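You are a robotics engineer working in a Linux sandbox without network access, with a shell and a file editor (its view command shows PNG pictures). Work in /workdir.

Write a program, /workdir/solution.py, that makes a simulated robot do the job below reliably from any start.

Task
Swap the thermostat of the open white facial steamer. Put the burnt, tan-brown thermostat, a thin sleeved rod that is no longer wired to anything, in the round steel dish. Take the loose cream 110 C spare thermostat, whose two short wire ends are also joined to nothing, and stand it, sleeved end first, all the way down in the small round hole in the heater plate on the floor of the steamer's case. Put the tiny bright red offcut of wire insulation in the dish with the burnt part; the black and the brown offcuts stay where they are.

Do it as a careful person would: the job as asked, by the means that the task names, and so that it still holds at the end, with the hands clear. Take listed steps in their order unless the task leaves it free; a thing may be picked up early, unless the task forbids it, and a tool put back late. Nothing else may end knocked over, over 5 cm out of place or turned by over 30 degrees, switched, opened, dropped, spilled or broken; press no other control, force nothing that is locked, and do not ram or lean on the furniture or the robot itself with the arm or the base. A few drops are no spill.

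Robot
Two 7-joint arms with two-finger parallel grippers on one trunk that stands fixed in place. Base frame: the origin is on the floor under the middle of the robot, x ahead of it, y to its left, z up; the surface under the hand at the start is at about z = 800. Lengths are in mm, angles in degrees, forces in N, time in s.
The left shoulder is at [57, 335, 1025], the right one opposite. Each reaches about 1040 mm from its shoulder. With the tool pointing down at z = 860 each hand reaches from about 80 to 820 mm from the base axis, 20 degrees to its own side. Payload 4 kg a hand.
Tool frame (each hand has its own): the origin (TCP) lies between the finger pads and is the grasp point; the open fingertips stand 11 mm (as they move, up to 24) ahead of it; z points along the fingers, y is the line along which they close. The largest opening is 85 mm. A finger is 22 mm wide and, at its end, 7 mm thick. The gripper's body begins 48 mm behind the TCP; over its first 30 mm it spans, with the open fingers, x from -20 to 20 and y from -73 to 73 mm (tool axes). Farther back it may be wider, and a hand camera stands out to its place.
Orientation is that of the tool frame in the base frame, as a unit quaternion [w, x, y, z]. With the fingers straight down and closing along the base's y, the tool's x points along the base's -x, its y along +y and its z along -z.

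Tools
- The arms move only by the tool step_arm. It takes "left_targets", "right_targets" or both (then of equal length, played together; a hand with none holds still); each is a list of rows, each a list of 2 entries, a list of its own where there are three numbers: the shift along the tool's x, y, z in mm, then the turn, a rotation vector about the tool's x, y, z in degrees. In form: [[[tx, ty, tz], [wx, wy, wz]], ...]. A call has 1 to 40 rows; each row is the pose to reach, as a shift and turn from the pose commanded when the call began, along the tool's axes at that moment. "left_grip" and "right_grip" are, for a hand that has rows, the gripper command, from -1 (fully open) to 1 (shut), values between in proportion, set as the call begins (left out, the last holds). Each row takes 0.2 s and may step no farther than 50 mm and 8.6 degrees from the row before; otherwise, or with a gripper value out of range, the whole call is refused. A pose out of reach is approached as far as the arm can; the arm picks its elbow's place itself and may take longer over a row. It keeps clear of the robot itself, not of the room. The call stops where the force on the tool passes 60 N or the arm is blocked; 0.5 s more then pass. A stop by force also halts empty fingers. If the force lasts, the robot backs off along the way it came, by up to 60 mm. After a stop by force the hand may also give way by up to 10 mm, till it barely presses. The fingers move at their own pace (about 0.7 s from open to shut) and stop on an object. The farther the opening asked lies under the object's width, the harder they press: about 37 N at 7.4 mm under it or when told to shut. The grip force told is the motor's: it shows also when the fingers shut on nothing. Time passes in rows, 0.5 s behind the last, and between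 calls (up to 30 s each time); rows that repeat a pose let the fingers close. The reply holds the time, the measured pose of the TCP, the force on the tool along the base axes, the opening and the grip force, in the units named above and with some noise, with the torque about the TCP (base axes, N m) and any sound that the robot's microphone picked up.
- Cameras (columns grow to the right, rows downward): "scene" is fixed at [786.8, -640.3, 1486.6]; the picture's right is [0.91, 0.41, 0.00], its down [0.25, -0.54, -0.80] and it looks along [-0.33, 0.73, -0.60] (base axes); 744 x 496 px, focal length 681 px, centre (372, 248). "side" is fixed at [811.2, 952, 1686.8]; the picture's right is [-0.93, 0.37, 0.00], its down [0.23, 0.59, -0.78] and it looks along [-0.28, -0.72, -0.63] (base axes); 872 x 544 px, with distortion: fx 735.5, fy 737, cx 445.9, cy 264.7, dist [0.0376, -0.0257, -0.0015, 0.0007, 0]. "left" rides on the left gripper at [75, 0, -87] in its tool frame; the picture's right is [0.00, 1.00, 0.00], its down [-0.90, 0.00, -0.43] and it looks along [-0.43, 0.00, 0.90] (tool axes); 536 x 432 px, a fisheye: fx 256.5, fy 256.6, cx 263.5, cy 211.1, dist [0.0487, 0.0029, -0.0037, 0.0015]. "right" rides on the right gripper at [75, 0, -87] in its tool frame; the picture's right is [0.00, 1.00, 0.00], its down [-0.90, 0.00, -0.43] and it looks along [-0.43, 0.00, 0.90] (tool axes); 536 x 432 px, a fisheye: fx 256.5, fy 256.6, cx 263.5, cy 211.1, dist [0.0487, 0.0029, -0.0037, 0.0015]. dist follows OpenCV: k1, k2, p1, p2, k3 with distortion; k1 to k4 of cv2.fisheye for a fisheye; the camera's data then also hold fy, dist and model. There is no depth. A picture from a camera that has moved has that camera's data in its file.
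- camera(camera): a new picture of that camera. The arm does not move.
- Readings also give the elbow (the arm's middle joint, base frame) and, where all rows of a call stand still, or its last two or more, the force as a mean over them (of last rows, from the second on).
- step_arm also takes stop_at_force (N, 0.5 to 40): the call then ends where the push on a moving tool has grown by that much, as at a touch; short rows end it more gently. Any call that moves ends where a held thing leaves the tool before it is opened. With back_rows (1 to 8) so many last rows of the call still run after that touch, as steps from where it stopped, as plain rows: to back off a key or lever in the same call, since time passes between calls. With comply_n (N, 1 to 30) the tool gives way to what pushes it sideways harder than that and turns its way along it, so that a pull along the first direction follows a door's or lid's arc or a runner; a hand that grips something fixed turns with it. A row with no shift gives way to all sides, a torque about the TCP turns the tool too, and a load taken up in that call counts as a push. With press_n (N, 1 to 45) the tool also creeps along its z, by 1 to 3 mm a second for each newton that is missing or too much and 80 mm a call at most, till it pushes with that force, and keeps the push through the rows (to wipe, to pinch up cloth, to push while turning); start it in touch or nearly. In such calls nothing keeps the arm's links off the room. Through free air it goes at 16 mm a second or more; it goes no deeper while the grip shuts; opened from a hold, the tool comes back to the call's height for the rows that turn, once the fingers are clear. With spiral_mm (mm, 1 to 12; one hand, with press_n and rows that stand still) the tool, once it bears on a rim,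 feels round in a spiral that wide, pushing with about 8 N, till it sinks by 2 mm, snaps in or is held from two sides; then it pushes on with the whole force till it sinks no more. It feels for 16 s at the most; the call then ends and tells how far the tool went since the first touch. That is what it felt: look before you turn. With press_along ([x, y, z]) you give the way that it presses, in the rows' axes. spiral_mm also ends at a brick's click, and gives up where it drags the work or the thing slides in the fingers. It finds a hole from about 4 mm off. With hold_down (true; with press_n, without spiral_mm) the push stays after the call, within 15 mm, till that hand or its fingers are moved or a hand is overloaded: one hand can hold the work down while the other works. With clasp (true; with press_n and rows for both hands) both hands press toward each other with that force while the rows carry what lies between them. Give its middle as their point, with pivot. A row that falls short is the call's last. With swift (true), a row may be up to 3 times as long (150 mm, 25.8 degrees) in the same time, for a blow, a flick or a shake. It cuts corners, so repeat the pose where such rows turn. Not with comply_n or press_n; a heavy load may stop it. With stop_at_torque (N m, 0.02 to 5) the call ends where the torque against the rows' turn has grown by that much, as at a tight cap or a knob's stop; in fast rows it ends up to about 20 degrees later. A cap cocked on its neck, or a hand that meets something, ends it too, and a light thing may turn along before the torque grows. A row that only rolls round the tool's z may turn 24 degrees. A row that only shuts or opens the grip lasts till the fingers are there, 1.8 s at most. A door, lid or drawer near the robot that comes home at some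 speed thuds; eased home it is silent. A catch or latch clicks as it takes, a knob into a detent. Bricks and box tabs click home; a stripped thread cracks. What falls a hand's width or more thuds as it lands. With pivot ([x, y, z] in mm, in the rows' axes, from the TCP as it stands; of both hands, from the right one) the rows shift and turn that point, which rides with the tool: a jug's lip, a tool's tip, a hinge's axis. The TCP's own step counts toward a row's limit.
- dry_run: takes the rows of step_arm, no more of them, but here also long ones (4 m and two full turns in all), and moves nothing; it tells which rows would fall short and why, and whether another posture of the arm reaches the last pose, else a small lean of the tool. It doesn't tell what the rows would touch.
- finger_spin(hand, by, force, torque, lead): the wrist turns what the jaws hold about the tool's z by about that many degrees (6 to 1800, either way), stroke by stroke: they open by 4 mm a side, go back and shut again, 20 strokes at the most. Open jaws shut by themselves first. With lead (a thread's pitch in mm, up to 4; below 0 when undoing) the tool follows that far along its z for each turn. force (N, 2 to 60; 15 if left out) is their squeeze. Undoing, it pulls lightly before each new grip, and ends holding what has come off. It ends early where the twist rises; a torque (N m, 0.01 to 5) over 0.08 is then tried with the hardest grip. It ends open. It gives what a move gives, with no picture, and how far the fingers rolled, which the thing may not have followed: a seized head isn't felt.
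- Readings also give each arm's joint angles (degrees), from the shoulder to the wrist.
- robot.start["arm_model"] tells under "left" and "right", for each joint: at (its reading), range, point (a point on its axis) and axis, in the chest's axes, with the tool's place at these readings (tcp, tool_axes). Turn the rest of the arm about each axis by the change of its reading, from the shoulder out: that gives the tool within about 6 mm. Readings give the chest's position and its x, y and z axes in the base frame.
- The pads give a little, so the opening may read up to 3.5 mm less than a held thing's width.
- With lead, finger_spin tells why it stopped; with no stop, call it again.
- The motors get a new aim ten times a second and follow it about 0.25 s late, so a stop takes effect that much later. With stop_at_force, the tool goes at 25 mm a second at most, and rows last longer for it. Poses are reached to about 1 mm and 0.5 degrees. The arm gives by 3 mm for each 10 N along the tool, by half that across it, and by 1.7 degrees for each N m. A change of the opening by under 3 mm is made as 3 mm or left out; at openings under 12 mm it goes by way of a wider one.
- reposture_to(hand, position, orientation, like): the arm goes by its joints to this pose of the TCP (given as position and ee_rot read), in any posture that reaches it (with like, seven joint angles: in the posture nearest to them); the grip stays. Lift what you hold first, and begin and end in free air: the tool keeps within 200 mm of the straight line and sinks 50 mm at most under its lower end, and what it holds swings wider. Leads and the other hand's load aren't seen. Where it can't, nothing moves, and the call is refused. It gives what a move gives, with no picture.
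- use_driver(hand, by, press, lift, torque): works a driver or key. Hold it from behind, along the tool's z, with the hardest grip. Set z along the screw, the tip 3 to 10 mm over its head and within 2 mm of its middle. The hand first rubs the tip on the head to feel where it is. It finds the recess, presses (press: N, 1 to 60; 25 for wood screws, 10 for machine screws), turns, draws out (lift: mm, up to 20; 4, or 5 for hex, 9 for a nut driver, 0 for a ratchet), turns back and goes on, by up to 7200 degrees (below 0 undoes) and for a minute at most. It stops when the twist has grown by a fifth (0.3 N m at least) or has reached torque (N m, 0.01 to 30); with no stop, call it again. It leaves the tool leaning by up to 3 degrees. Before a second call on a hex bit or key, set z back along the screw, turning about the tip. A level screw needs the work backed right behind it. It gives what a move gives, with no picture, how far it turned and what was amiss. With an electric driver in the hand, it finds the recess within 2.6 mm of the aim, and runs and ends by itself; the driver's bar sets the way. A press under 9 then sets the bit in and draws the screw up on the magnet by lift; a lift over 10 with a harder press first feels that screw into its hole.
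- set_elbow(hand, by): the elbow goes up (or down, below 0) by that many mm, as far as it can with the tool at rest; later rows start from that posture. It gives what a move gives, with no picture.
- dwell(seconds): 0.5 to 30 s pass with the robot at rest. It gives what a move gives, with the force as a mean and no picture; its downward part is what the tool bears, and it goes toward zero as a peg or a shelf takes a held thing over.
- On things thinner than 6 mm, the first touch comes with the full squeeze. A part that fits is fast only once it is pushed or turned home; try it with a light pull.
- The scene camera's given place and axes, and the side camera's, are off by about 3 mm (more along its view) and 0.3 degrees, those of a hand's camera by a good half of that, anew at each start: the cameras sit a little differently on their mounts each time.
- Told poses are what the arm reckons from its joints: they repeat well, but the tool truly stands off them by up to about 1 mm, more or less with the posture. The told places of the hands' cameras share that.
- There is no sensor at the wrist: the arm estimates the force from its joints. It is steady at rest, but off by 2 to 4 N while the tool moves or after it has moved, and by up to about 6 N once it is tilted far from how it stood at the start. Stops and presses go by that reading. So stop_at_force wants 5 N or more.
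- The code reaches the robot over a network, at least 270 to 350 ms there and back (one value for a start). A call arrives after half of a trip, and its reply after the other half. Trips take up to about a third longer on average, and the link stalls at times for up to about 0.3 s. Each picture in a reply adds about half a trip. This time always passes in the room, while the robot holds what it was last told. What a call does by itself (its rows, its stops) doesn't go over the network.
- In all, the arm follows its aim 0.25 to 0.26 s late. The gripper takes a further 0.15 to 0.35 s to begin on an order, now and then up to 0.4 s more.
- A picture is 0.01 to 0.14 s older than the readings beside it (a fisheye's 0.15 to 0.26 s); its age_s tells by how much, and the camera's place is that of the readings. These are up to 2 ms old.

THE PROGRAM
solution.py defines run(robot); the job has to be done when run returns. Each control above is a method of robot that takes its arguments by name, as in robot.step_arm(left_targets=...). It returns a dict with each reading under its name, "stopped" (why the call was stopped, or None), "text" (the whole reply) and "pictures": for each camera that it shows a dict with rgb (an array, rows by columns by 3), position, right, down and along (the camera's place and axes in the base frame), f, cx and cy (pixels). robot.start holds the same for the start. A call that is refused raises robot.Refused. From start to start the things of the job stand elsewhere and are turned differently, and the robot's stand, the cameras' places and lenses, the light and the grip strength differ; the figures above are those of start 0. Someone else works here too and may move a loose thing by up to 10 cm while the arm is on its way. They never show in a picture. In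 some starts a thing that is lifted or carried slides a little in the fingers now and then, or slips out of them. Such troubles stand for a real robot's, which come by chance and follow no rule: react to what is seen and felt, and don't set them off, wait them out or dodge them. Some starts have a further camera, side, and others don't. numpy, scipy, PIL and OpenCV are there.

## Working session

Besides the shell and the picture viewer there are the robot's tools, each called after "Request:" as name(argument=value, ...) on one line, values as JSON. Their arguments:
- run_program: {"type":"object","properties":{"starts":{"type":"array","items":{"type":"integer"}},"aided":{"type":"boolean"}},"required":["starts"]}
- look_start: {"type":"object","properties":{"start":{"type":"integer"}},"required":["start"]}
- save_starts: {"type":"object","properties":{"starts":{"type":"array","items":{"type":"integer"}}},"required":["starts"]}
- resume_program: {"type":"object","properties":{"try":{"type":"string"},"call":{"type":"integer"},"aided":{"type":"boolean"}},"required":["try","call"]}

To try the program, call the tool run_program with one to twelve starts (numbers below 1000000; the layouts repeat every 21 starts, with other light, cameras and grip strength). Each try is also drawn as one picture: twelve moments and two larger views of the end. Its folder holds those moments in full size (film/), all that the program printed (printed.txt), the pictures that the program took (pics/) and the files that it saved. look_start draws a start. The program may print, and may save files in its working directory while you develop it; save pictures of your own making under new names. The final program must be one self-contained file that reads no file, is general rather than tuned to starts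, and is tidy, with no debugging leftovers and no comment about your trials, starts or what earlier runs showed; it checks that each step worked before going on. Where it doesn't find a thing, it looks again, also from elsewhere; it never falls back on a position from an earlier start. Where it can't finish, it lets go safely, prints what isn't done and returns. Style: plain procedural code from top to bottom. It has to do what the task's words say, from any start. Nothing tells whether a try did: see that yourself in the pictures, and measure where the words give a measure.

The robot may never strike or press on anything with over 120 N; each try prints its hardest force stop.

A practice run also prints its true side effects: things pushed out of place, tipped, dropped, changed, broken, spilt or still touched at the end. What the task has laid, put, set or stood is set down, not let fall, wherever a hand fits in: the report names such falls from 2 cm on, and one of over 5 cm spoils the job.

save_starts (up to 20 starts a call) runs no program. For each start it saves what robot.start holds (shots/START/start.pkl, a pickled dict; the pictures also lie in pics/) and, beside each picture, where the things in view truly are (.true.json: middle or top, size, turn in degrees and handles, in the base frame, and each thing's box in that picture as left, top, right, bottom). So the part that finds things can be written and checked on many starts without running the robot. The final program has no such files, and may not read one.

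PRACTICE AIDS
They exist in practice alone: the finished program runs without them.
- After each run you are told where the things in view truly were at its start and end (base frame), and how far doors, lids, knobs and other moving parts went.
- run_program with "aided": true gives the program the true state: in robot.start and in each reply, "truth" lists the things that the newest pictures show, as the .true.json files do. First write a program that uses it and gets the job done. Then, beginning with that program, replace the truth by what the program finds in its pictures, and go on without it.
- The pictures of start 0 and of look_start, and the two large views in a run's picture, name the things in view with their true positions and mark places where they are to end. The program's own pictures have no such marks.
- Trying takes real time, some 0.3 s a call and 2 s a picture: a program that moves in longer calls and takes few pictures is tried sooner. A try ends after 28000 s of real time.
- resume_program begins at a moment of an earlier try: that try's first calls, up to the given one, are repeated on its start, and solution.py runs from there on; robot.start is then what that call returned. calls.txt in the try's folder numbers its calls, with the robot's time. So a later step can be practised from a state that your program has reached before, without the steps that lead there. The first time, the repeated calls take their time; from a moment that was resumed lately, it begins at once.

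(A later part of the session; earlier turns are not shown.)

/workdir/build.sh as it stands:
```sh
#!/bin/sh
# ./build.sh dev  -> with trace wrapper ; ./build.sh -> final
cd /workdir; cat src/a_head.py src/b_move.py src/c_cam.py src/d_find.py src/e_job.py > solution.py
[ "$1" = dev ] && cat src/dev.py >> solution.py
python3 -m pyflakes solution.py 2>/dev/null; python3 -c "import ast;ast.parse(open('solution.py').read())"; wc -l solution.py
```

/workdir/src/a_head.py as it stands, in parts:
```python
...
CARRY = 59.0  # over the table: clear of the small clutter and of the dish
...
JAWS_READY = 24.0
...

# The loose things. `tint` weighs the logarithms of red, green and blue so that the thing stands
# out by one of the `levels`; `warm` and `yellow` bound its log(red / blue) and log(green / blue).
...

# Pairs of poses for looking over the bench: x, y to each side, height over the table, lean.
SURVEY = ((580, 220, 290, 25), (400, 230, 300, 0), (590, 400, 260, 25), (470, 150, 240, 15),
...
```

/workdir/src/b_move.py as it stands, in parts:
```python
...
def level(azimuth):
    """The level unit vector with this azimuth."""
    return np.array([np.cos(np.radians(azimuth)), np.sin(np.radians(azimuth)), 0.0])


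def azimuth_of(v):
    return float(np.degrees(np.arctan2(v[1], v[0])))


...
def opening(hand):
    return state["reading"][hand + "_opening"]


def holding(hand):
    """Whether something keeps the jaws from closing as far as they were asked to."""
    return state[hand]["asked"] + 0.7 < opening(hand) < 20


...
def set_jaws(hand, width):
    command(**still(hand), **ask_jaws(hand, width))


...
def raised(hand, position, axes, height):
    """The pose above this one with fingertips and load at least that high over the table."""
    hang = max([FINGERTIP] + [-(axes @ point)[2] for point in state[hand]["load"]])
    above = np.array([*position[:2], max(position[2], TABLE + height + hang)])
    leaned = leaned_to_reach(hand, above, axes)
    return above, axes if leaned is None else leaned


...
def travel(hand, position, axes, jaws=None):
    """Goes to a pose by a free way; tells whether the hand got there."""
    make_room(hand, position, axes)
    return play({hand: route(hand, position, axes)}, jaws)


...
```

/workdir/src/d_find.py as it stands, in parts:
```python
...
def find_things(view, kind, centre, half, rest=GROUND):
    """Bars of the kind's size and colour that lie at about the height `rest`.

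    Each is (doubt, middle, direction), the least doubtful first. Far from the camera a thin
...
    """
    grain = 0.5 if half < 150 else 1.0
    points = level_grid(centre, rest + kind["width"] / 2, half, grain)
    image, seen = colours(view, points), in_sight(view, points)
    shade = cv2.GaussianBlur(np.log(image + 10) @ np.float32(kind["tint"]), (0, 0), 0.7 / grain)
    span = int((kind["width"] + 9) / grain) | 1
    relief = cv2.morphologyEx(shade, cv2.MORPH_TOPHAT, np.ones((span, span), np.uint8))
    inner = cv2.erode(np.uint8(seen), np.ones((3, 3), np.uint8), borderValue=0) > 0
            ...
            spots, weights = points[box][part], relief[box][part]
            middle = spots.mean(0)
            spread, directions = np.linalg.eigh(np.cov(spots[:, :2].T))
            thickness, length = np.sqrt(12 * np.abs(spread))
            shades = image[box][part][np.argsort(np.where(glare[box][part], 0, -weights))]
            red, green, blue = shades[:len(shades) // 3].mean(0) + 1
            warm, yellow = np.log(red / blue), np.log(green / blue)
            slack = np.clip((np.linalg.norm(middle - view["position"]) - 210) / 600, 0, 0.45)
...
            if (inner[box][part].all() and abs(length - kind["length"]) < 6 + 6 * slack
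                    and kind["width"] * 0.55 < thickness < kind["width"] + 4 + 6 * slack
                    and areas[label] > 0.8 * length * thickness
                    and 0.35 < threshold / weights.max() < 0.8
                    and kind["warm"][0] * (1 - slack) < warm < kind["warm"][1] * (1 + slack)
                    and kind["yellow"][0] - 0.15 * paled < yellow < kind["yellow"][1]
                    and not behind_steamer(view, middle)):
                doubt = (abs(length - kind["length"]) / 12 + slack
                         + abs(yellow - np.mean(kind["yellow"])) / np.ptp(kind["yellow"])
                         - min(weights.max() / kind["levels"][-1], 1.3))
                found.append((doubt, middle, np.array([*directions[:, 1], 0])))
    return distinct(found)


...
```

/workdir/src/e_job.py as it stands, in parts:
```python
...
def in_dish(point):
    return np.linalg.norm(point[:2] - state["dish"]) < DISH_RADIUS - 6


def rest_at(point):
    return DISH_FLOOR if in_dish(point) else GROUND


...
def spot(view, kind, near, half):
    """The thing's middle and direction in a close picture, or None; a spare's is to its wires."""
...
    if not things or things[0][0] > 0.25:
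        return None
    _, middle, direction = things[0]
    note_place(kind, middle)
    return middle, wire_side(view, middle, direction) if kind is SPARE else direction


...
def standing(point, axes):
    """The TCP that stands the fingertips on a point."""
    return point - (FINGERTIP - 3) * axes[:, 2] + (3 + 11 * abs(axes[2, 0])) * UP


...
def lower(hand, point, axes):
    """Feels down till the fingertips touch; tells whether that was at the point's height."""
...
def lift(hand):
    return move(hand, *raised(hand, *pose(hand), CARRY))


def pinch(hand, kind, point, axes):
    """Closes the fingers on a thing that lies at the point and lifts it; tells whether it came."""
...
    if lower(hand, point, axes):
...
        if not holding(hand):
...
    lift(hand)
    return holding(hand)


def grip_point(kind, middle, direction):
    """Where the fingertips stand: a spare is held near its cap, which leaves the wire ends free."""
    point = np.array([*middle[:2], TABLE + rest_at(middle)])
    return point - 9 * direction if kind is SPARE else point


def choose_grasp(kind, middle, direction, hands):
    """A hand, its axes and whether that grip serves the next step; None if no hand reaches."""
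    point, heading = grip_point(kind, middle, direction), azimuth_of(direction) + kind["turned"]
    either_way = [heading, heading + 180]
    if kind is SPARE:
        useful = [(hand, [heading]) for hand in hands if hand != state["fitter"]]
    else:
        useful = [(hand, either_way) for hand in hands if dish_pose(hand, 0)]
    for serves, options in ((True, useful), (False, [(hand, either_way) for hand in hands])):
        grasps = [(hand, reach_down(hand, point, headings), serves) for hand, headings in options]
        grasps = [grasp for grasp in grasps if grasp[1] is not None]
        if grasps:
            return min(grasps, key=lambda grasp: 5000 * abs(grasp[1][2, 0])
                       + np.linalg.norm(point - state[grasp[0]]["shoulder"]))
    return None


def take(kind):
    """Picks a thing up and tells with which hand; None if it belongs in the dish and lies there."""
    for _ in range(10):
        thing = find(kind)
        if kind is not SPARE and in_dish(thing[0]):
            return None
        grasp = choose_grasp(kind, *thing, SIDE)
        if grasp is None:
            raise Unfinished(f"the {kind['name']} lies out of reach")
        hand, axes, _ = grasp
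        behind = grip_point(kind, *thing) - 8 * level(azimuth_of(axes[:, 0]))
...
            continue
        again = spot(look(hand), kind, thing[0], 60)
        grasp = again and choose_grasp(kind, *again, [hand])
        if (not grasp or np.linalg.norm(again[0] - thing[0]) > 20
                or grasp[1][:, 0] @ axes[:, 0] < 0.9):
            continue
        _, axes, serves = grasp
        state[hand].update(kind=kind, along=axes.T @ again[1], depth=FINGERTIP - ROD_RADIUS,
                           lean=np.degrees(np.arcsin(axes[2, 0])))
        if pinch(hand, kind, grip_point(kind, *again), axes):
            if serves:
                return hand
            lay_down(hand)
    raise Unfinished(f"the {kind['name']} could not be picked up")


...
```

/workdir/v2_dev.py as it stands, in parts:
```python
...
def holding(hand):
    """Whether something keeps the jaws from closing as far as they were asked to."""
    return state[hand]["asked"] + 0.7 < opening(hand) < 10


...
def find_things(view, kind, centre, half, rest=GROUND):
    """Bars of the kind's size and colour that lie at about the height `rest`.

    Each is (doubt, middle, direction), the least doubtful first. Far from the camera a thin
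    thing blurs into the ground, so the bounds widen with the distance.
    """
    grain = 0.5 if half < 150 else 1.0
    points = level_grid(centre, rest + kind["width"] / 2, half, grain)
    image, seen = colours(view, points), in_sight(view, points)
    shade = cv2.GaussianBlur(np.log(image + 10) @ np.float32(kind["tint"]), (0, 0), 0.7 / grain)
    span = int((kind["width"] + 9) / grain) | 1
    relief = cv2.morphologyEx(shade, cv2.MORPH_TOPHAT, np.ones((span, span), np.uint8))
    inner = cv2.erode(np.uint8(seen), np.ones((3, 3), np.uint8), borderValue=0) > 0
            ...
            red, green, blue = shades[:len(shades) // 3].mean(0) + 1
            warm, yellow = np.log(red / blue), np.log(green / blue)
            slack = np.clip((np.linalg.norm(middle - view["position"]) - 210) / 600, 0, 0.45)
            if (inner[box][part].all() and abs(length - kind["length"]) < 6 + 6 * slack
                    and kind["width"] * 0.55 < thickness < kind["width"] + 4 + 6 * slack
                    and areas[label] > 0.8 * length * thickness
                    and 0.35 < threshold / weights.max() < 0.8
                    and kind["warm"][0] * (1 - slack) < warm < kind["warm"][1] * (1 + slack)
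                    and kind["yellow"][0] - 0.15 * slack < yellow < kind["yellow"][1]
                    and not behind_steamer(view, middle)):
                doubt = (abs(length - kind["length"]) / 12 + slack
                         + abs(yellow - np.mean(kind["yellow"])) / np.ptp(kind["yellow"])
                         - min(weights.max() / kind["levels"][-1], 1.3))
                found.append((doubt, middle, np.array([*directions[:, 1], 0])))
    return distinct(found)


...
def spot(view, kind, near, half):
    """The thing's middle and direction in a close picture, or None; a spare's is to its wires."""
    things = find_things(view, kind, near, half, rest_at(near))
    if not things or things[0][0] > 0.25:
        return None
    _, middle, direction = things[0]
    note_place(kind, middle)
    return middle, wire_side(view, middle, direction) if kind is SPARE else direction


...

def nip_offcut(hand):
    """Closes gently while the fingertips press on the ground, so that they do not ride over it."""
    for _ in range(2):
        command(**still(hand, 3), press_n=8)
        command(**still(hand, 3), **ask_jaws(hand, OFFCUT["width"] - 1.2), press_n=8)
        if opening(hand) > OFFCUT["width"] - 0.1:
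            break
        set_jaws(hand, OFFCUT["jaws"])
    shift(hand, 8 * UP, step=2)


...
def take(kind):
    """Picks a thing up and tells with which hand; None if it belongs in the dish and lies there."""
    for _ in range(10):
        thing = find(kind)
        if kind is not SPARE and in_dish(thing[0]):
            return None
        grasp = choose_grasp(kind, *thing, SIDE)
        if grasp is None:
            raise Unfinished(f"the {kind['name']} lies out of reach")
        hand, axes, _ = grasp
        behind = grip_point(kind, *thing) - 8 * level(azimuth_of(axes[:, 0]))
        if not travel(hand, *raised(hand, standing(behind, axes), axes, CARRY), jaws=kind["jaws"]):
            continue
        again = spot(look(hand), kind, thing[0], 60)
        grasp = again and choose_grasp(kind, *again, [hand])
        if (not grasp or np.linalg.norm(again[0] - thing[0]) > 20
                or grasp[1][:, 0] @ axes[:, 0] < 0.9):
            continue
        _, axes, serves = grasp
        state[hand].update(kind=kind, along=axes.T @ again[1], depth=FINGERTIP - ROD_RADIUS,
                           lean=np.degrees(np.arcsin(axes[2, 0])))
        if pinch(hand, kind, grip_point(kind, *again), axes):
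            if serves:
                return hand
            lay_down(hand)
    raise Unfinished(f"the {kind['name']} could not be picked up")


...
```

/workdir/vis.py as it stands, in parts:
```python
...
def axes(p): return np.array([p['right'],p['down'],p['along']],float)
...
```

```bash
cd /workdir && python3 - <<'E'
import re
def sub(f,a,b):
    s=open(f).read(); assert s.count(a)==1,(f,a,s.count(a)); open(f,'w').write(s.replace(a,b))
s=open('src/a_head.py').read()
i=s.index('# The loose things.'); j=s.index('# Pairs of poses')
s=s[:i]+'''# The loose things. `tint` weighs the logarithms of red, green and blue so that the thing stands
# out by one of the `levels`; `warm` and `yellow` bound its log(red / blue) and log(green / blue).
# The fingers come down at the first of the openings `jaws` and close to the second. The offcut
# is so thin that they would ride over its side, so the hand is turned to take it by its ends.
BURNT = dict(name="burnt thermostat", length=37, width=7, jaws=(JAWS_READY, 0), turned=0,
             tint=(0, 1, -1), levels=(0.06, 0.1, 0.17, 0.27), warm=(0.235, 0.6), yellow=(0.1, 0.36))
SPARE = dict(name="spare thermostat", length=37, width=7, jaws=(JAWS_READY, 0), turned=0,
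             tint=(0, 1, 0), levels=(0.3, 0.5, 0.7, 0.95), warm=(-0.2, 0.235), yellow=(0.06, 0.22))
OFFCUT = dict(name="red offcut", length=16, width=3, jaws=(30, 12), turned=90,
              tint=(1, 0, -1), levels=(0.2, 0.32, 0.5, 0.7), warm=(0.88, 3), yellow=(-0.16, 0.025))
OFFCUT_ON_STEEL = dict(OFFCUT, warm=(0.4, 3), yellow=(-0.16, 0.08))  # the dish's shine pales it

'''+s[j:]
open('src/a_head.py','w').write(s)
sub('src/b_move.py','< opening(hand) < 10','< opening(hand) < 20')
sub('src/d_find.py','''            if (inner[box][part].all() and abs''','''            paled = slack + glare[box][part].mean()
            if (inner[box][part].all() and abs''')
sub('src/d_find.py','kind["yellow"][0] - 0.15 * slack < yellow','kind["yellow"][0] - 0.15 * paled < yellow')
sub('src/d_find.py','''thing blurs into the ground, so the bounds widen with the distance.''','''thing blurs into the ground and in glare it turns white, so the bounds widen with both.''')
s=open('src/e_job.py').read()
i=s.index('def nip_offcut'); j=s.index('def grip_point')
s=s[:i]+'''def pinch(hand, kind, point, axes):
    """Closes the fingers on a thing that lies at the point and lifts it; tells whether it came."""
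    if kind is OFFCUT:  # of leaning fingertips, only the low corners get down to it
        point = point + np.clip(40 * axes[2, 0], -7, 7) * level(azimuth_of(axes[:, 0]))
    if lower(hand, point, axes):
        set_jaws(hand, kind["jaws"][1])
        if not holding(hand):
            set_jaws(hand, kind["jaws"][0])
    lift(hand)
    return holding(hand)


'''+s[j:]
open('src/e_job.py','w').write(s)
sub('src/e_job.py','grip_point(kind, middle, direction), azimuth_of(direction)\n','grip_point(kind, middle, direction), azimuth_of(direction) + kind["turned"]\n')
sub('src/e_job.py','''        if not travel(hand, *raised(hand, standing(behind, axes), axes, CARRY), jaws=kind["jaws"]):''','''        if not travel(hand, *raised(hand, standing(behind, axes), axes, CARRY), kind["jaws"][0]):''')
sub('src/e_job.py','''    things = find_things(view, kind, near, half, rest_at(near))
''','''    looks = OFFCUT_ON_STEEL if kind is OFFCUT and in_dish(near) else kind
    things = find_things(view, looks, near, half, rest_at(near))
''')
E
./build.sh dev; python3 t7.py | grep -v '^  ' | cut -c1-200
```

```text
1164 solution.py
== burnt thermostat 50 missed 3 worst doubts [np.float64(-0.09), np.float64(-0.08), np.float64(-0.06), np.float64(0.1), np.float64(0.17)]
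('011_start1', 6, 'look_at<in', 367, None, [[0.1, 0.19, 35.45, 9.7, 0.73, 0.34, 0.25, 0.25, 0.0]], [])
('012_start6', 21, 'carry_to_d', 175, None, [[0.1, 0.24, 26.19, 7.26, 1.01, 0.35, 0.24, 0.0, 0.0], [0.17, 0.24, 24.92, 5.35, 1.01, 0.36, 0.25, 0.0, 0.0]], [])
('012_start7', 6, 'look_at<in', 411, None, [[0.06, 0.16, 31.92, 8.81, 0.59, 0.4, 0.28, 0.33, 0.0]], [])
('014_start13', 12, 'look_at<in', 377, np.float64(0.17), [[0.06, 0.13, 33.03, 12.03, 1.01, 0.32, 0.22, 0.28, 0.0]], [])
== spare thermostat 36 missed 0 worst doubts [np.float64(-0.76), np.float64(-0.75), np.float64(-0.74), np.float64(-0.73), np.float64(-0.53)]
== insulation offcut 83 missed 1 worst doubts [np.float64(-0.77), np.float64(-0.69), np.float64(-0.66), np.float64(-0.51), np.float64(-0.17)]
('014_start13', 16, 'look_at<in', 282, None, [[0.2, 0.45, 14.03, 3.24, 1.03, 0.46, -0.02, 0.12, 0.0], [0.32, 0.45, 11.93, 2.08, 1.02, 0.49, -0.01, 0.12, 0.0]], [])
```

Request:
run_program(starts=[19,20,121,222,323,424,525,626])

```text
start 19: the program ran to its end; ended at 144 s after 72 calls; force stops 0; side effects: none; picture: runs/016_start19/film.png
truly, at the start (base frame, mm): burnt thermostat middle [769.0, 170.0, 809.0], turned -90.0 degrees; steel parts dish middle [360.0, 138.0, 821.0], turned 162.0 degrees; spare thermostat middle [480.0, -231.0, 804.0], turned 0.0 degrees; heater hole top [723.0, -90.0, 819.0], turned -90.0 degrees; insulation offcut middle [500.0, -100.0, 802.0], turned -90.0 degrees; heat knob middle [595.0, -124.0, 889.0], turned to 35.0 degrees (shut -35.0, open 35.0); steamer power switch middle [592.0, -69.0, 884.0], turned to -25.0 degrees (shut -25.0, open 25.0); white switch lead middle [655.0, -37.0, 900.0]; wired thermostat middle [646.0, -132.0, 844.0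], turned 177.0 degrees; arm set screw middle [691.0, -142.0, 886.0], turned to 0.0 degrees (shut 0.0, open 540.0); thermostat lead middle [664.0, -104.0, 861.0]; thermostat lead middle [649.0, -80.0, 842.0]; white lamp lead middle [669.0, -24.0, 881.0]; red wire splice middle [705.0, -98.0, 882.0], turned 106.0 degrees; red wire middle [696.0, -60.0, 884.0]; brown wire splice middle [669.0, -85.0, 842.0], turned 16.0 degrees
truly, at the end (base frame, mm): burnt thermostat middle [352.0, 158.0, 818.0], turned -90.0 degrees; steel parts dish middle [360.0, 138.0, 821.0], turned 162.0 degrees; spare thermostat middle [723.0, -91.0, 850.0], turned 10.0 degrees; heater hole top [723.0, -90.0, 819.0], turned -90.0 degrees; insulation offcut middle [361.0, 120.0, 816.0], turned -90.0 degrees; fuse test button middle [644.0, 580.0, 831.0], slid to -0.0 (shut 0.0, open 2.0); steamer cord middle [593.0, 391.0, 807.0]; pliers middle [609.0, -618.0, 808.0], turned -15.0 degrees; insulation offcut middle [645.0, -495.0, 802.0], turned 110.0 degrees; steam nozzle middle [695.0, -350.0, 870.0], turned to 0.0 degrees (shut 0.0, open 90.0); fuse tester middle [680.0, 580.0, 818.0], turned -90.0 degrees; blackened fuse middle [670.0, 370.0, 803.0], turned -11.0 degrees; steamer plug middle [786.0, 435.0, 818.0], turned -90.0 degrees; insulating tape middle [715.0, -710.0, 809.0], turned -20.0 degrees; insulating tape middle [700.0, 235.0, 814.0], turned 50.0 degrees; heat knob middle [595.0, -124.0, 889.0], turned to 35.0 degrees (shut -35.0, open 35.0)
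truly, parts that move: heat knob turns from -35 (shut) to 35 (open) degrees: 35 at the start, 35 to 35 on the way, 35 at the end; steamer power switch turns from -25 (shut) to 25 (open) degrees: -25 at the start, -25 to -25 on the way, -25 at the end; arm set screw turns from 0 (shut) to 540 (open) degrees: 0 at the start, 0 to 0 on the way, 0 at the end; rear strap screw turns from 0 (shut) to 540 (open) degrees: 0 at the start, 0 to 0 on the way, 0 at the end; steam nozzle turns from 0 (shut) to 90 (open) degrees: -0 at the start, -0 to -0 on the way, 0 at the end; corner plate screw turns from 0 (shut) to 540 (open) degrees: 0 at the start, 0 to 0 on the way, 0 at the end; fuse test button slides from 0 (shut) to 2 (open) mm: -0 at the start, -0 to -0 on the way, -0 at the end
The burnt thermostat and the red offcut lie in the dish; the spare stands in the hole.

start 20: the program ran to its end; ended at 154 s after 75 calls; force stops 0; side effects: none; picture: runs/016_start20/film.png
truly, at the start (base frame, mm): burnt thermostat middle [769.0, 220.0, 809.0], turned -90.0 degrees; steel parts dish middle [322.0, 322.0, 821.0], turned 2.0 degrees; spare thermostat middle [480.0, -181.0, 804.0], turned 0.0 degrees; heater hole top [723.0, -40.0, 819.0], turned -90.0 degrees; insulation offcut middle [500.0, -50.0, 802.0], turned -90.0 degrees; heat knob middle [595.0, -74.0, 889.0], turned to 35.0 degrees (shut -35.0, open 35.0); steamer power switch middle [592.0, -19.0, 884.0], turned to -25.0 degrees (shut -25.0, open 25.0); white switch lead middle [655.0, 13.0, 900.0]; wired thermostat middle [646.0, -82.0, 844.0], turned 177.0 degrees; arm set screw middle [691.0, -92.0, 886.0], turned to 0.0 degrees (shut 0.0, open 540.0); thermostat lead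 middle [664.0, -54.0, 861.0]; thermostat lead middle [649.0, -30.0, 842.0]; white lamp lead middle [669.0, 26.0, 881.0]; red wire splice middle [705.0, -48.0, 882.0], turned 106.0 degrees; red wire middle [696.0, -10.0, 884.0]; brown wire splice middle [669.0, -35.0, 842.0], turned 16.0 degrees
truly, at the end (base frame, mm): burnt thermostat middle [327.0, 346.0, 818.0], turned -120.0 degrees; steel parts dish middle [322.0, 322.0, 821.0], turned 2.0 degrees; spare thermostat middle [723.0, -39.0, 850.0], turned 10.0 degrees; heater hole top [723.0, -40.0, 819.0], turned -90.0 degrees; insulation offcut middle [311.0, 306.0, 816.0], turned -90.0 degrees; steamer cord middle [593.0, 441.0, 807.0]; pliers middle [609.0, -568.0, 808.0], turned -15.0 degrees; fuse test button middle [644.0, 630.0, 831.0], slid to -0.0 (shut 0.0, open 2.0); insulation offcut middle [645.0, -445.0, 802.0], turned 110.0 degrees; blackened fuse middle [670.0, 420.0, 803.0], turned -11.0 degrees; fuse tester middle [680.0, 630.0, 818.0], turned -90.0 degrees; steam nozzle middle [695.0, -300.0, 870.0], turned to 0.0 degrees (shut 0.0, open 90.0); insulating tape middle [715.0, -660.0, 809.0], turned -20.0 degrees; steamer plug middle [786.0, 485.0, 818.0], turned -90.0 degrees; insulating tape middle [700.0, 285.0, 814.0], turned 50.0 degrees; insulation offcut middle [765.0, 390.0, 802.0], turned 75.0 degrees
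truly, parts that move: heat knob turns from -35 (shut) to 35 (open) degrees: 35 at the start, 35 to 35 on the way, 35 at the end; steamer power switch turns from -25 (shut) to 25 (open) degrees: -25 at the start, -25 to -25 on the way, -25 at the end; arm set screw turns from 0 (shut) to 540 (open) degrees: 0 at the start, 0 to 0 on the way, 0 at the end; steam nozzle turns from 0 (shut) to 90 (open) degrees: -0 at the start, -0 to -0 on the way, 0 at the end; rear strap screw turns from 0 (shut) to 540 (open) degrees: 0 at the start, 0 to 0 on the way, 0 at the end; fuse test button slides from 0 (shut) to 2 (open) mm: -0 at the start, -0 to -0 on the way, -0 at the end; nose plate screw turns from 0 (shut) to 540 (open) degrees: 0 at the start, 0 to 0 on the way, 0 at the end; corner plate screw turns from 0 (shut) to 540 (open) degrees: 0 at the start, 0 to 0 on the way, 0 at the end
The burnt thermostat and the red offcut lie in the dish; the spare stands in the hole.

start 121: the program ran to its end; ended at 185 s after 88 calls; force stops 0; side effects: none; picture: runs/016_start121/film.png
truly, at the start (base frame, mm): burnt thermostat middle [719.0, 220.0, 809.0], turned -90.0 degrees; steel parts dish middle [332.0, 370.0, 821.0], turned -137.0 degrees; spare thermostat middle [430.0, -181.0, 804.0], turned 0.0 degrees; heater hole top [673.0, -40.0, 819.0], turned -90.0 degrees; insulation offcut middle [450.0, -50.0, 802.0], turned -90.0 degrees; heat knob middle [545.0, -74.0, 889.0], turned to 35.0 degrees (shut -35.0, open 35.0); steamer power switch middle [542.0, -19.0, 884.0], turned to -25.0 degrees (shut -25.0, open 25.0); white switch lead middle [605.0, 13.0, 900.0]; thermostat lead middle [614.0, -54.0, 861.0]; wired thermostat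 middle [596.0, -82.0, 844.0], turned 177.0 degrees; red wire splice middle [655.0, -48.0, 882.0], turned 106.0 degrees; white lamp lead middle [619.0, 26.0, 881.0]; red wire middle [646.0, -10.0, 884.0]; thermostat lead middle [599.0, -30.0, 842.0]; facial steamer middle [645.0, -58.0, 875.0], turned -90.0 degrees; brown wire splice middle [619.0, -35.0, 842.0], turned 16.0 degrees
truly, at the end (base frame, mm): burnt thermostat middle [331.0, 389.0, 818.0], turned -90.0 degrees; steel parts dish middle [332.0, 370.0, 821.0], turned -137.0 degrees; spare thermostat middle [673.0, -39.0, 850.0], turned 10.0 degrees; heater hole top [673.0, -40.0, 819.0], turned -90.0 degrees; insulation offcut middle [332.0, 347.0, 816.0], turned -90.0 degrees; steamer cord middle [543.0, 441.0, 807.0]; pliers middle [559.0, -568.0, 808.0], turned -15.0 degrees; fuse test button middle [594.0, 630.0, 831.0], slid to -0.0 (shut 0.0, open 2.0); insulation offcut middle [595.0, -445.0, 802.0], turned 110.0 degrees; blackened fuse middle [620.0, 420.0, 803.0], turned -11.0 degrees; fuse tester middle [630.0, 630.0, 818.0], turned -90.0 degrees; steam nozzle middle [645.0, -300.0, 870.0], turned to 0.0 degrees (shut 0.0, open 90.0); insulating tape middle [665.0, -660.0, 809.0], turned -20.0 degrees; steamer plug middle [736.0, 485.0, 818.0], turned -90.0 degrees; insulating tape middle [650.0, 285.0, 814.0], turned 50.0 degrees; outlet breaker middle [827.0, 556.0, 846.0], turned to 25.0 degrees (shut -25.0, open 25.0)
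truly, parts that move: heat knob turns from -35 (shut) to 35 (open) degrees: 35 at the start, 35 to 35 on the way, 35 at the end; steamer power switch turns from -25 (shut) to 25 (open) degrees: -25 at the start, -25 to -25 on the way, -25 at the end; steam nozzle turns from 0 (shut) to 90 (open) degrees: -0 at the start, -0 to -0 on the way, 0 at the end; arm set screw turns from 0 (shut) to 540 (open) degrees: 0 at the start, 0 to 0 on the way, 0 at the end; fuse test button slides from 0 (shut) to 2 (open) mm: -0 at the start, -0 to -0 on the way, -0 at the end; rear strap screw turns from 0 (shut) to 540 (open) degrees: 0 at the start, 0 to 0 on the way, 0 at the end; outlet breaker turns from -25 (shut) to 25 (open) degrees: 25 at the start, 25 to 25 on the way, 25 at the end
The burnt thermostat and the red offcut lie in the dish; the spare stands in the hole.

start 222: the program ran to its end; ended at 149 s after 73 calls; force stops 0; side effects: none; picture: runs/016_start222/film.png
truly, at the start (base frame, mm): burnt thermostat middle [769.0, 220.0, 809.0], turned -90.0 degrees; steel parts dish middle [328.0, 12.0, 821.0], turned 9.0 degrees; spare thermostat middle [480.0, -181.0, 804.0], turned 0.0 degrees; heater hole top [723.0, -40.0, 819.0], turned -90.0 degrees; heat knob middle [595.0, -74.0, 889.0], turned to 35.0 degrees (shut -35.0, open 35.0); steamer power switch middle [592.0, -19.0, 884.0], turned to -25.0 degrees (shut -25.0, open 25.0); white switch lead middle [655.0, 13.0, 900.0]; white lamp lead middle [669.0, 26.0, 881.0]; wired thermostat middle [646.0, -82.0, 844.0], turned 177.0 degrees; brown wire middle [669.0, 5.0, 851.0]; steam nozzle middle [695.0, -300.0, 870.0], turned to -0.0 degrees (shut 0.0, open 90.0);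 red wire middle [696.0, -10.0, 884.0]; thermostat lead middle [664.0, -54.0, 861.0]; insulating tape middle [700.0, 285.0, 814.0], turned 50.0 degrees; thermostat lead middle [649.0, -30.0, 842.0]; blue wire middle [711.0, 14.0, 871.0]
truly, at the end (base frame, mm): burnt thermostat middle [322.0, 36.0, 818.0], turned -162.0 degrees; steel parts dish middle [328.0, 12.0, 821.0], turned 9.0 degrees; spare thermostat middle [723.0, -40.0, 850.0], turned 10.0 degrees; heater hole top [723.0, -40.0, 819.0], turned -90.0 degrees; insulation offcut middle [328.0, -6.0, 816.0], turned -90.0 degrees; steamer cord middle [593.0, 441.0, 807.0]; pliers middle [609.0, -568.0, 808.0], turned -15.0 degrees; fuse test button middle [644.0, 630.0, 831.0], slid to -0.0 (shut 0.0, open 2.0); insulation offcut middle [645.0, -445.0, 802.0], turned 110.0 degrees; blackened fuse middle [670.0, 420.0, 803.0], turned -11.0 degrees; fuse tester middle [680.0, 630.0, 818.0], turned -90.0 degrees; steam nozzle middle [695.0, -300.0, 870.0], turned to 0.0 degrees (shut 0.0, open 90.0); insulating tape middle [715.0, -660.0, 809.0], turned -20.0 degrees; steamer plug middle [786.0, 485.0, 818.0], turned -90.0 degrees; insulating tape middle [700.0, 285.0, 814.0], turned 50.0 degrees
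truly, parts that move: heat knob turns from -35 (shut) to 35 (open) degrees: 35 at the start, 35 to 35 on the way, 35 at the end; steamer power switch turns from -25 (shut) to 25 (open) degrees: -25 at the start, -25 to -25 on the way, -25 at the end; steam nozzle turns from 0 (shut) to 90 (open) degrees: -0 at the start, -0 to -0 on the way, 0 at the end; arm set screw turns from 0 (shut) to 540 (open) degrees: 0 at the start, 0 to 0 on the way, 0 at the end; fuse test button slides from 0 (shut) to 2 (open) mm: -0 at the start, -0 to -0 on the way, -0 at the end; rear strap screw turns from 0 (shut) to 540 (open) degrees: 0 at the start, 0 to 0 on the way, 0 at the end; nose plate screw turns from 0 (shut) to 540 (open) degrees: 0 at the start, 0 to 0 on the way, 0 at the end
The burnt thermostat and the red offcut lie in the dish; the spare stands in the hole.

start 323: the program ran to its end; ended at 142 s after 72 calls; force stops 0; side effects: none; picture: runs/016_start323/film.png
truly, at the start (base frame, mm): burnt thermostat middle [719.0, 170.0, 809.0], turned -90.0 degrees; steel parts dish middle [334.0, 136.0, 821.0], turned -107.0 degrees; spare thermostat middle [430.0, -231.0, 804.0], turned 0.0 degrees; heater hole top [673.0, -90.0, 819.0], turned -90.0 degrees; insulation offcut middle [450.0, -100.0, 802.0], turned -90.0 degrees; heat knob middle [545.0, -124.0, 889.0], turned to 35.0 degrees (shut -35.0, open 35.0); steamer power switch middle [542.0, -69.0, 884.0], turned to -25.0 degrees (shut -25.0, open 25.0); steam nozzle middle [645.0, -350.0, 870.0], turned to -0.0 degrees (shut 0.0, open 90.0); wired thermostat middle [596.0, -132.0, 844.0], turned 177.0 degrees; thermostat lead middle [614.0, -104.0, 861.0]; red wire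 splice middle [655.0, -98.0, 882.0], turned 106.0 degrees; white switch lead middle [605.0, -37.0, 900.0]; facial steamer middle [645.0, -108.0, 875.0], turned -90.0 degrees; thermostat lead middle [599.0, -80.0, 842.0]; brown wire splice middle [619.0, -85.0, 842.0], turned 16.0 degrees; red wire middle [646.0, -60.0, 884.0]
truly, at the end (base frame, mm): burnt thermostat middle [329.0, 155.0, 818.0], turned -90.0 degrees; steel parts dish middle [334.0, 136.0, 821.0], turned -107.0 degrees; spare thermostat middle [672.0, -90.0, 850.0], turned 9.0 degrees; heater hole top [673.0, -90.0, 819.0], turned -90.0 degrees; fuse test button middle [594.0, 580.0, 831.0], slid to -0.0 (shut 0.0, open 2.0); steamer cord middle [543.0, 391.0, 807.0]; insulation offcut middle [595.0, -495.0, 802.0], turned 110.0 degrees; pliers middle [559.0, -618.0, 808.0], turned -15.0 degrees; steam nozzle middle [645.0, -350.0, 870.0], turned to 0.0 degrees (shut 0.0, open 90.0); fuse tester middle [630.0, 580.0, 818.0], turned -90.0 degrees; blackened fuse middle [620.0, 370.0, 803.0], turned -11.0 degrees; steamer plug middle [736.0, 435.0, 818.0], turned -90.0 degrees; insulating tape middle [665.0, -710.0, 809.0], turned -20.0 degrees; insulation offcut middle [715.0, 340.0, 802.0], turned 75.0 degrees; insulating tape middle [650.0, 235.0, 814.0], turned 50.0 degrees; outlet breaker middle [827.0, 506.0, 846.0], turned to 25.0 degrees (shut -25.0, open 25.0)
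truly, parts that move: heat knob turns from -35 (shut) to 35 (open) degrees: 35 at the start, 35 to 35 on the way, 35 at the end; steamer power switch turns from -25 (shut) to 25 (open) degrees: -25 at the start, -25 to -25 on the way, -25 at the end; steam nozzle turns from 0 (shut) to 90 (open) degrees: -0 at the start, -0 to -0 on the way, 0 at the end; arm set screw turns from 0 (shut) to 540 (open) degrees: 0 at the start, 0 to 0 on the way, 0 at the end; front strap screw turns from 0 (shut) to 540 (open) degrees: 0 at the start, 0 to 0 on the way, 0 at the end; corner plate screw turns from 0 (shut) to 540 (open) degrees: 0 at the start, 0 to 0 on the way, 0 at the end; rear strap screw turns from 0 (shut) to 540 (open) degrees: 0 at the start, 0 to 0 on the way, 0 at the end; nose plate screw turns from 0 (shut) to 540 (open) degrees: 0 at the start, 0 to 0 on the way, -0 at the end
The burnt thermostat and the red offcut lie in the dish; the spare stands in the hole.

start 424: the program ran to its end; ended at 138 s after 78 calls; force stops 0; side effects: none; picture: runs/016_start424/film.png
truly, at the start (base frame, mm): burnt thermostat middle [769.0, 220.0, 809.0], turned -90.0 degrees; steel parts dish middle [330.0, 393.0, 821.0], turned 152.0 degrees; spare thermostat middle [480.0, -181.0, 804.0], turned 0.0 degrees; heater hole top [723.0, -40.0, 819.0], turned -90.0 degrees; heat knob middle [595.0, -74.0, 889.0], turned to 35.0 degrees (shut -35.0, open 35.0); steamer power switch middle [592.0, -19.0, 884.0], turned to -25.0 degrees (shut -25.0, open 25.0); white switch lead middle [655.0, 13.0, 900.0]; steamer cord middle [593.0, 441.0, 807.0]; arm set screw middle [691.0, -92.0, 886.0], turned to 0.0 degrees (shut 0.0, open 540.0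); wired thermostat middle [646.0, -82.0, 844.0], turned 177.0 degrees; thermostat lead middle [664.0, -54.0, 861.0]; thermostat lead middle [649.0, -30.0, 842.0]; white lamp lead middle [669.0, 26.0, 881.0]; red wire splice middle [705.0, -48.0, 882.0], turned 106.0 degrees; red wire middle [696.0, -10.0, 884.0]; brown wire splice middle [669.0, -35.0, 842.0], turned 16.0 degrees
truly, at the end (base frame, mm): burnt thermostat middle [323.0, 412.0, 818.0], turned -77.0 degrees; steel parts dish middle [330.0, 393.0, 821.0], turned 152.0 degrees; spare thermostat middle [480.0, -181.0, 804.0], turned 0.0 degrees; heater hole top [723.0, -40.0, 819.0], turned -90.0 degrees; insulation offcut middle [500.0, -50.0, 802.0], turned -90.0 degrees; steamer cord middle [593.0, 441.0, 807.0]; pliers middle [609.0, -568.0, 808.0], turned -15.0 degrees; fuse test button middle [644.0, 630.0, 831.0], slid to -0.0 (shut 0.0, open 2.0); insulation offcut middle [645.0, -445.0, 802.0], turned 110.0 degrees; blackened fuse middle [670.0, 420.0, 803.0], turned -11.0 degrees; fuse tester middle [680.0, 630.0, 818.0], turned -90.0 degrees; steam nozzle middle [695.0, -300.0, 870.0], turned to -0.0 degrees (shut 0.0, open 90.0); insulating tape middle [715.0, -660.0, 809.0], turned -20.0 degrees; steamer plug middle [786.0, 485.0, 818.0], turned -90.0 degrees; insulating tape middle [700.0, 285.0, 814.0], turned 50.0 degrees
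truly, parts that move: heat knob turns from -35 (shut) to 35 (open) degrees: 35 at the start, 35 to 35 on the way, 35 at the end; steamer power switch turns from -25 (shut) to 25 (open) degrees: -25 at the start, -25 to -25 on the way, -25 at the end; arm set screw turns from 0 (shut) to 540 (open) degrees: 0 at the start, 0 to 0 on the way, 0 at the end; rear strap screw turns from 0 (shut) to 540 (open) degrees: 0 at the start, 0 to 0 on the way, 0 at the end; steam nozzle turns from 0 (shut) to 90 (open) degrees: -0 at the start, -0 to -0 on the way, -0 at the end; fuse test button slides from 0 (shut) to 2 (open) mm: -0 at the start, -0 to -0 on the way, -0 at the end
Stopped: the spare thermostat could not be picked up. Not done: stand the spare in the hole; put the red offcut in the dish; see that the burnt thermostat is still in the dish.

start 525: the program ran to its end; ended at 148 s after 72 calls; force stops 0; side effects: none; picture: runs/016_start525/film.png
truly, at the start (base frame, mm): burnt thermostat middle [769.0, 220.0, 809.0], turned -90.0 degrees; steel parts dish middle [405.0, 110.0, 821.0], turned -123.0 degrees; spare thermostat middle [480.0, -181.0, 804.0], turned 0.0 degrees; heater hole top [723.0, -40.0, 819.0], turned -90.0 degrees; insulation offcut middle [500.0, -50.0, 802.0], turned -90.0 degrees; heat knob middle [595.0, -74.0, 889.0], turned to 35.0 degrees (shut -35.0, open 35.0); steamer power switch middle [592.0, -19.0, 884.0], turned to -25.0 degrees (shut -25.0, open 25.0); white switch lead middle [655.0, 13.0, 900.0]; wired thermostat middle [646.0, -82.0, 844.0], turned 177.0 degrees; thermostat lead middle [664.0, -54.0, 861.0]; thermostat lead middle [649.0, -30.0, 842.0]; red wire splice middle [705.0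, -48.0, 882.0], turned 106.0 degrees; white lamp lead middle [669.0, 26.0, 881.0]; red wire middle [696.0, -10.0, 884.0]; facial steamer middle [695.0, -58.0, 875.0], turned -90.0 degrees; brown wire splice middle [669.0, -35.0, 842.0], turned 16.0 degrees
truly, at the end (base frame, mm): burnt thermostat middle [401.0, 131.0, 818.0], turned -90.0 degrees; steel parts dish middle [405.0, 110.0, 821.0], turned -123.0 degrees; spare thermostat middle [723.0, -40.0, 850.0], turned 10.0 degrees; heater hole top [723.0, -40.0, 819.0], turned -90.0 degrees; insulation offcut middle [406.0, 89.0, 816.0], turned -90.0 degrees; steamer cord middle [593.0, 441.0, 807.0]; pliers middle [609.0, -568.0, 808.0], turned -15.0 degrees; fuse test button middle [644.0, 630.0, 831.0], slid to -0.0 (shut 0.0, open 2.0); insulation offcut middle [645.0, -445.0, 802.0], turned 110.0 degrees; blackened fuse middle [670.0, 420.0, 803.0], turned -11.0 degrees; fuse tester middle [680.0, 630.0, 818.0], turned -90.0 degrees; steam nozzle middle [695.0, -300.0, 870.0], turned to 0.0 degrees (shut 0.0, open 90.0); insulating tape middle [715.0, -660.0, 809.0], turned -20.0 degrees; steamer plug middle [786.0, 485.0, 818.0], turned -90.0 degrees; insulating tape middle [700.0, 285.0, 814.0], turned 50.0 degrees
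truly, parts that move: heat knob turns from -35 (shut) to 35 (open) degrees: 35 at the start, 35 to 35 on the way, 35 at the end; steamer power switch turns from -25 (shut) to 25 (open) degrees: -25 at the start, -25 to -25 on the way, -25 at the end; steam nozzle turns from 0 (shut) to 90 (open) degrees: -0 at the start, -0 to -0 on the way, 0 at the end; arm set screw turns from 0 (shut) to 540 (open) degrees: 0 at the start, 0 to 0 on the way, 0 at the end; rear strap screw turns from 0 (shut) to 540 (open) degrees: 0 at the start, 0 to 0 on the way, 0 at the end; fuse test button slides from 0 (shut) to 2 (open) mm: -0 at the start, -0 to -0 on the way, -0 at the end
The burnt thermostat and the red offcut lie in the dish; the spare stands in the hole.

start 626: the program ran to its end; ended at 147 s after 73 calls; force stops 0; side effects: none; picture: runs/016_start626/film.png
truly, at the start (base frame, mm): burnt thermostat middle [769.0, 220.0, 809.0], turned -90.0 degrees; steel parts dish middle [353.0, 261.0, 821.0], turned -73.0 degrees; spare thermostat middle [480.0, -181.0, 804.0], turned 0.0 degrees; heater hole top [723.0, -40.0, 819.0], turned -90.0 degrees; insulation offcut middle [500.0, -50.0, 802.0], turned -90.0 degrees; heat knob middle [595.0, -74.0, 889.0], turned to 35.0 degrees (shut -35.0, open 35.0); steamer power switch middle [592.0, -19.0, 884.0], turned to -25.0 degrees (shut -25.0, open 25.0); white switch lead middle [655.0, 13.0, 900.0]; wired thermostat middle [646.0, -82.0, 844.0], turned 177.0 degrees; arm set screw middle [691.0, -92.0, 886.0], turned to 0.0 degrees (shut 0.0, open 540.0); thermostat lead middle [664.0, -54.0, 861.0]; thermostat lead middle [649.0, -30.0, 842.0]; steamer cord middle [593.0, 441.0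, 807.0]; red wire splice middle [705.0, -48.0, 882.0], turned 106.0 degrees; white lamp lead middle [669.0, 26.0, 881.0]; insulating tape middle [700.0, 285.0, 814.0], turned 50.0 degrees
truly, at the end (base frame, mm): burnt thermostat middle [348.0, 281.0, 818.0], turned -90.0 degrees; steel parts dish middle [353.0, 261.0, 821.0], turned -73.0 degrees; spare thermostat middle [723.0, -39.0, 850.0], turned 10.0 degrees; heater hole top [723.0, -40.0, 819.0], turned -90.0 degrees; insulation offcut middle [359.0, 243.0, 816.0], turned -89.0 degrees; steamer cord middle [593.0, 441.0, 807.0]; pliers middle [609.0, -568.0, 808.0], turned -15.0 degrees; fuse test button middle [644.0, 630.0, 831.0], slid to -0.0 (shut 0.0, open 2.0); insulation offcut middle [645.0, -445.0, 802.0], turned 110.0 degrees; blackened fuse middle [670.0, 420.0, 803.0], turned -11.0 degrees; fuse tester middle [680.0, 630.0, 818.0], turned -90.0 degrees; steam nozzle middle [695.0, -300.0, 870.0], turned to 0.0 degrees (shut 0.0, open 90.0); insulating tape middle [715.0, -660.0, 809.0], turned -20.0 degrees; steamer plug middle [786.0, 485.0, 818.0], turned -90.0 degrees; insulating tape middle [700.0, 285.0, 814.0], turned 50.0 degrees; insulation offcut middle [765.0, 390.0, 802.0], turned 75.0 degrees
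truly, parts that move: heat knob turns from -35 (shut) to 35 (open) degrees: 35 at the start, 35 to 35 on the way, 35 at the end; steamer power switch turns from -25 (shut) to 25 (open) degrees: -25 at the start, -25 to -25 on the way, -25 at the end; arm set screw turns from 0 (shut) to 540 (open) degrees: 0 at the start, 0 to 0 on the way, 0 at the end; steam nozzle turns from 0 (shut) to 90 (open) degrees: -0 at the start, -0 to -0 on the way, 0 at the end; rear strap screw turns from 0 (shut) to 540 (open) degrees: 0 at the start, 0 to 0 on the way, 0 at the end; fuse test button slides from 0 (shut) to 2 (open) mm: -0 at the start, -0 to -0 on the way, -0 at the end
The burnt thermostat and the red offcut lie in the dish; the spare stands in the hole.
```

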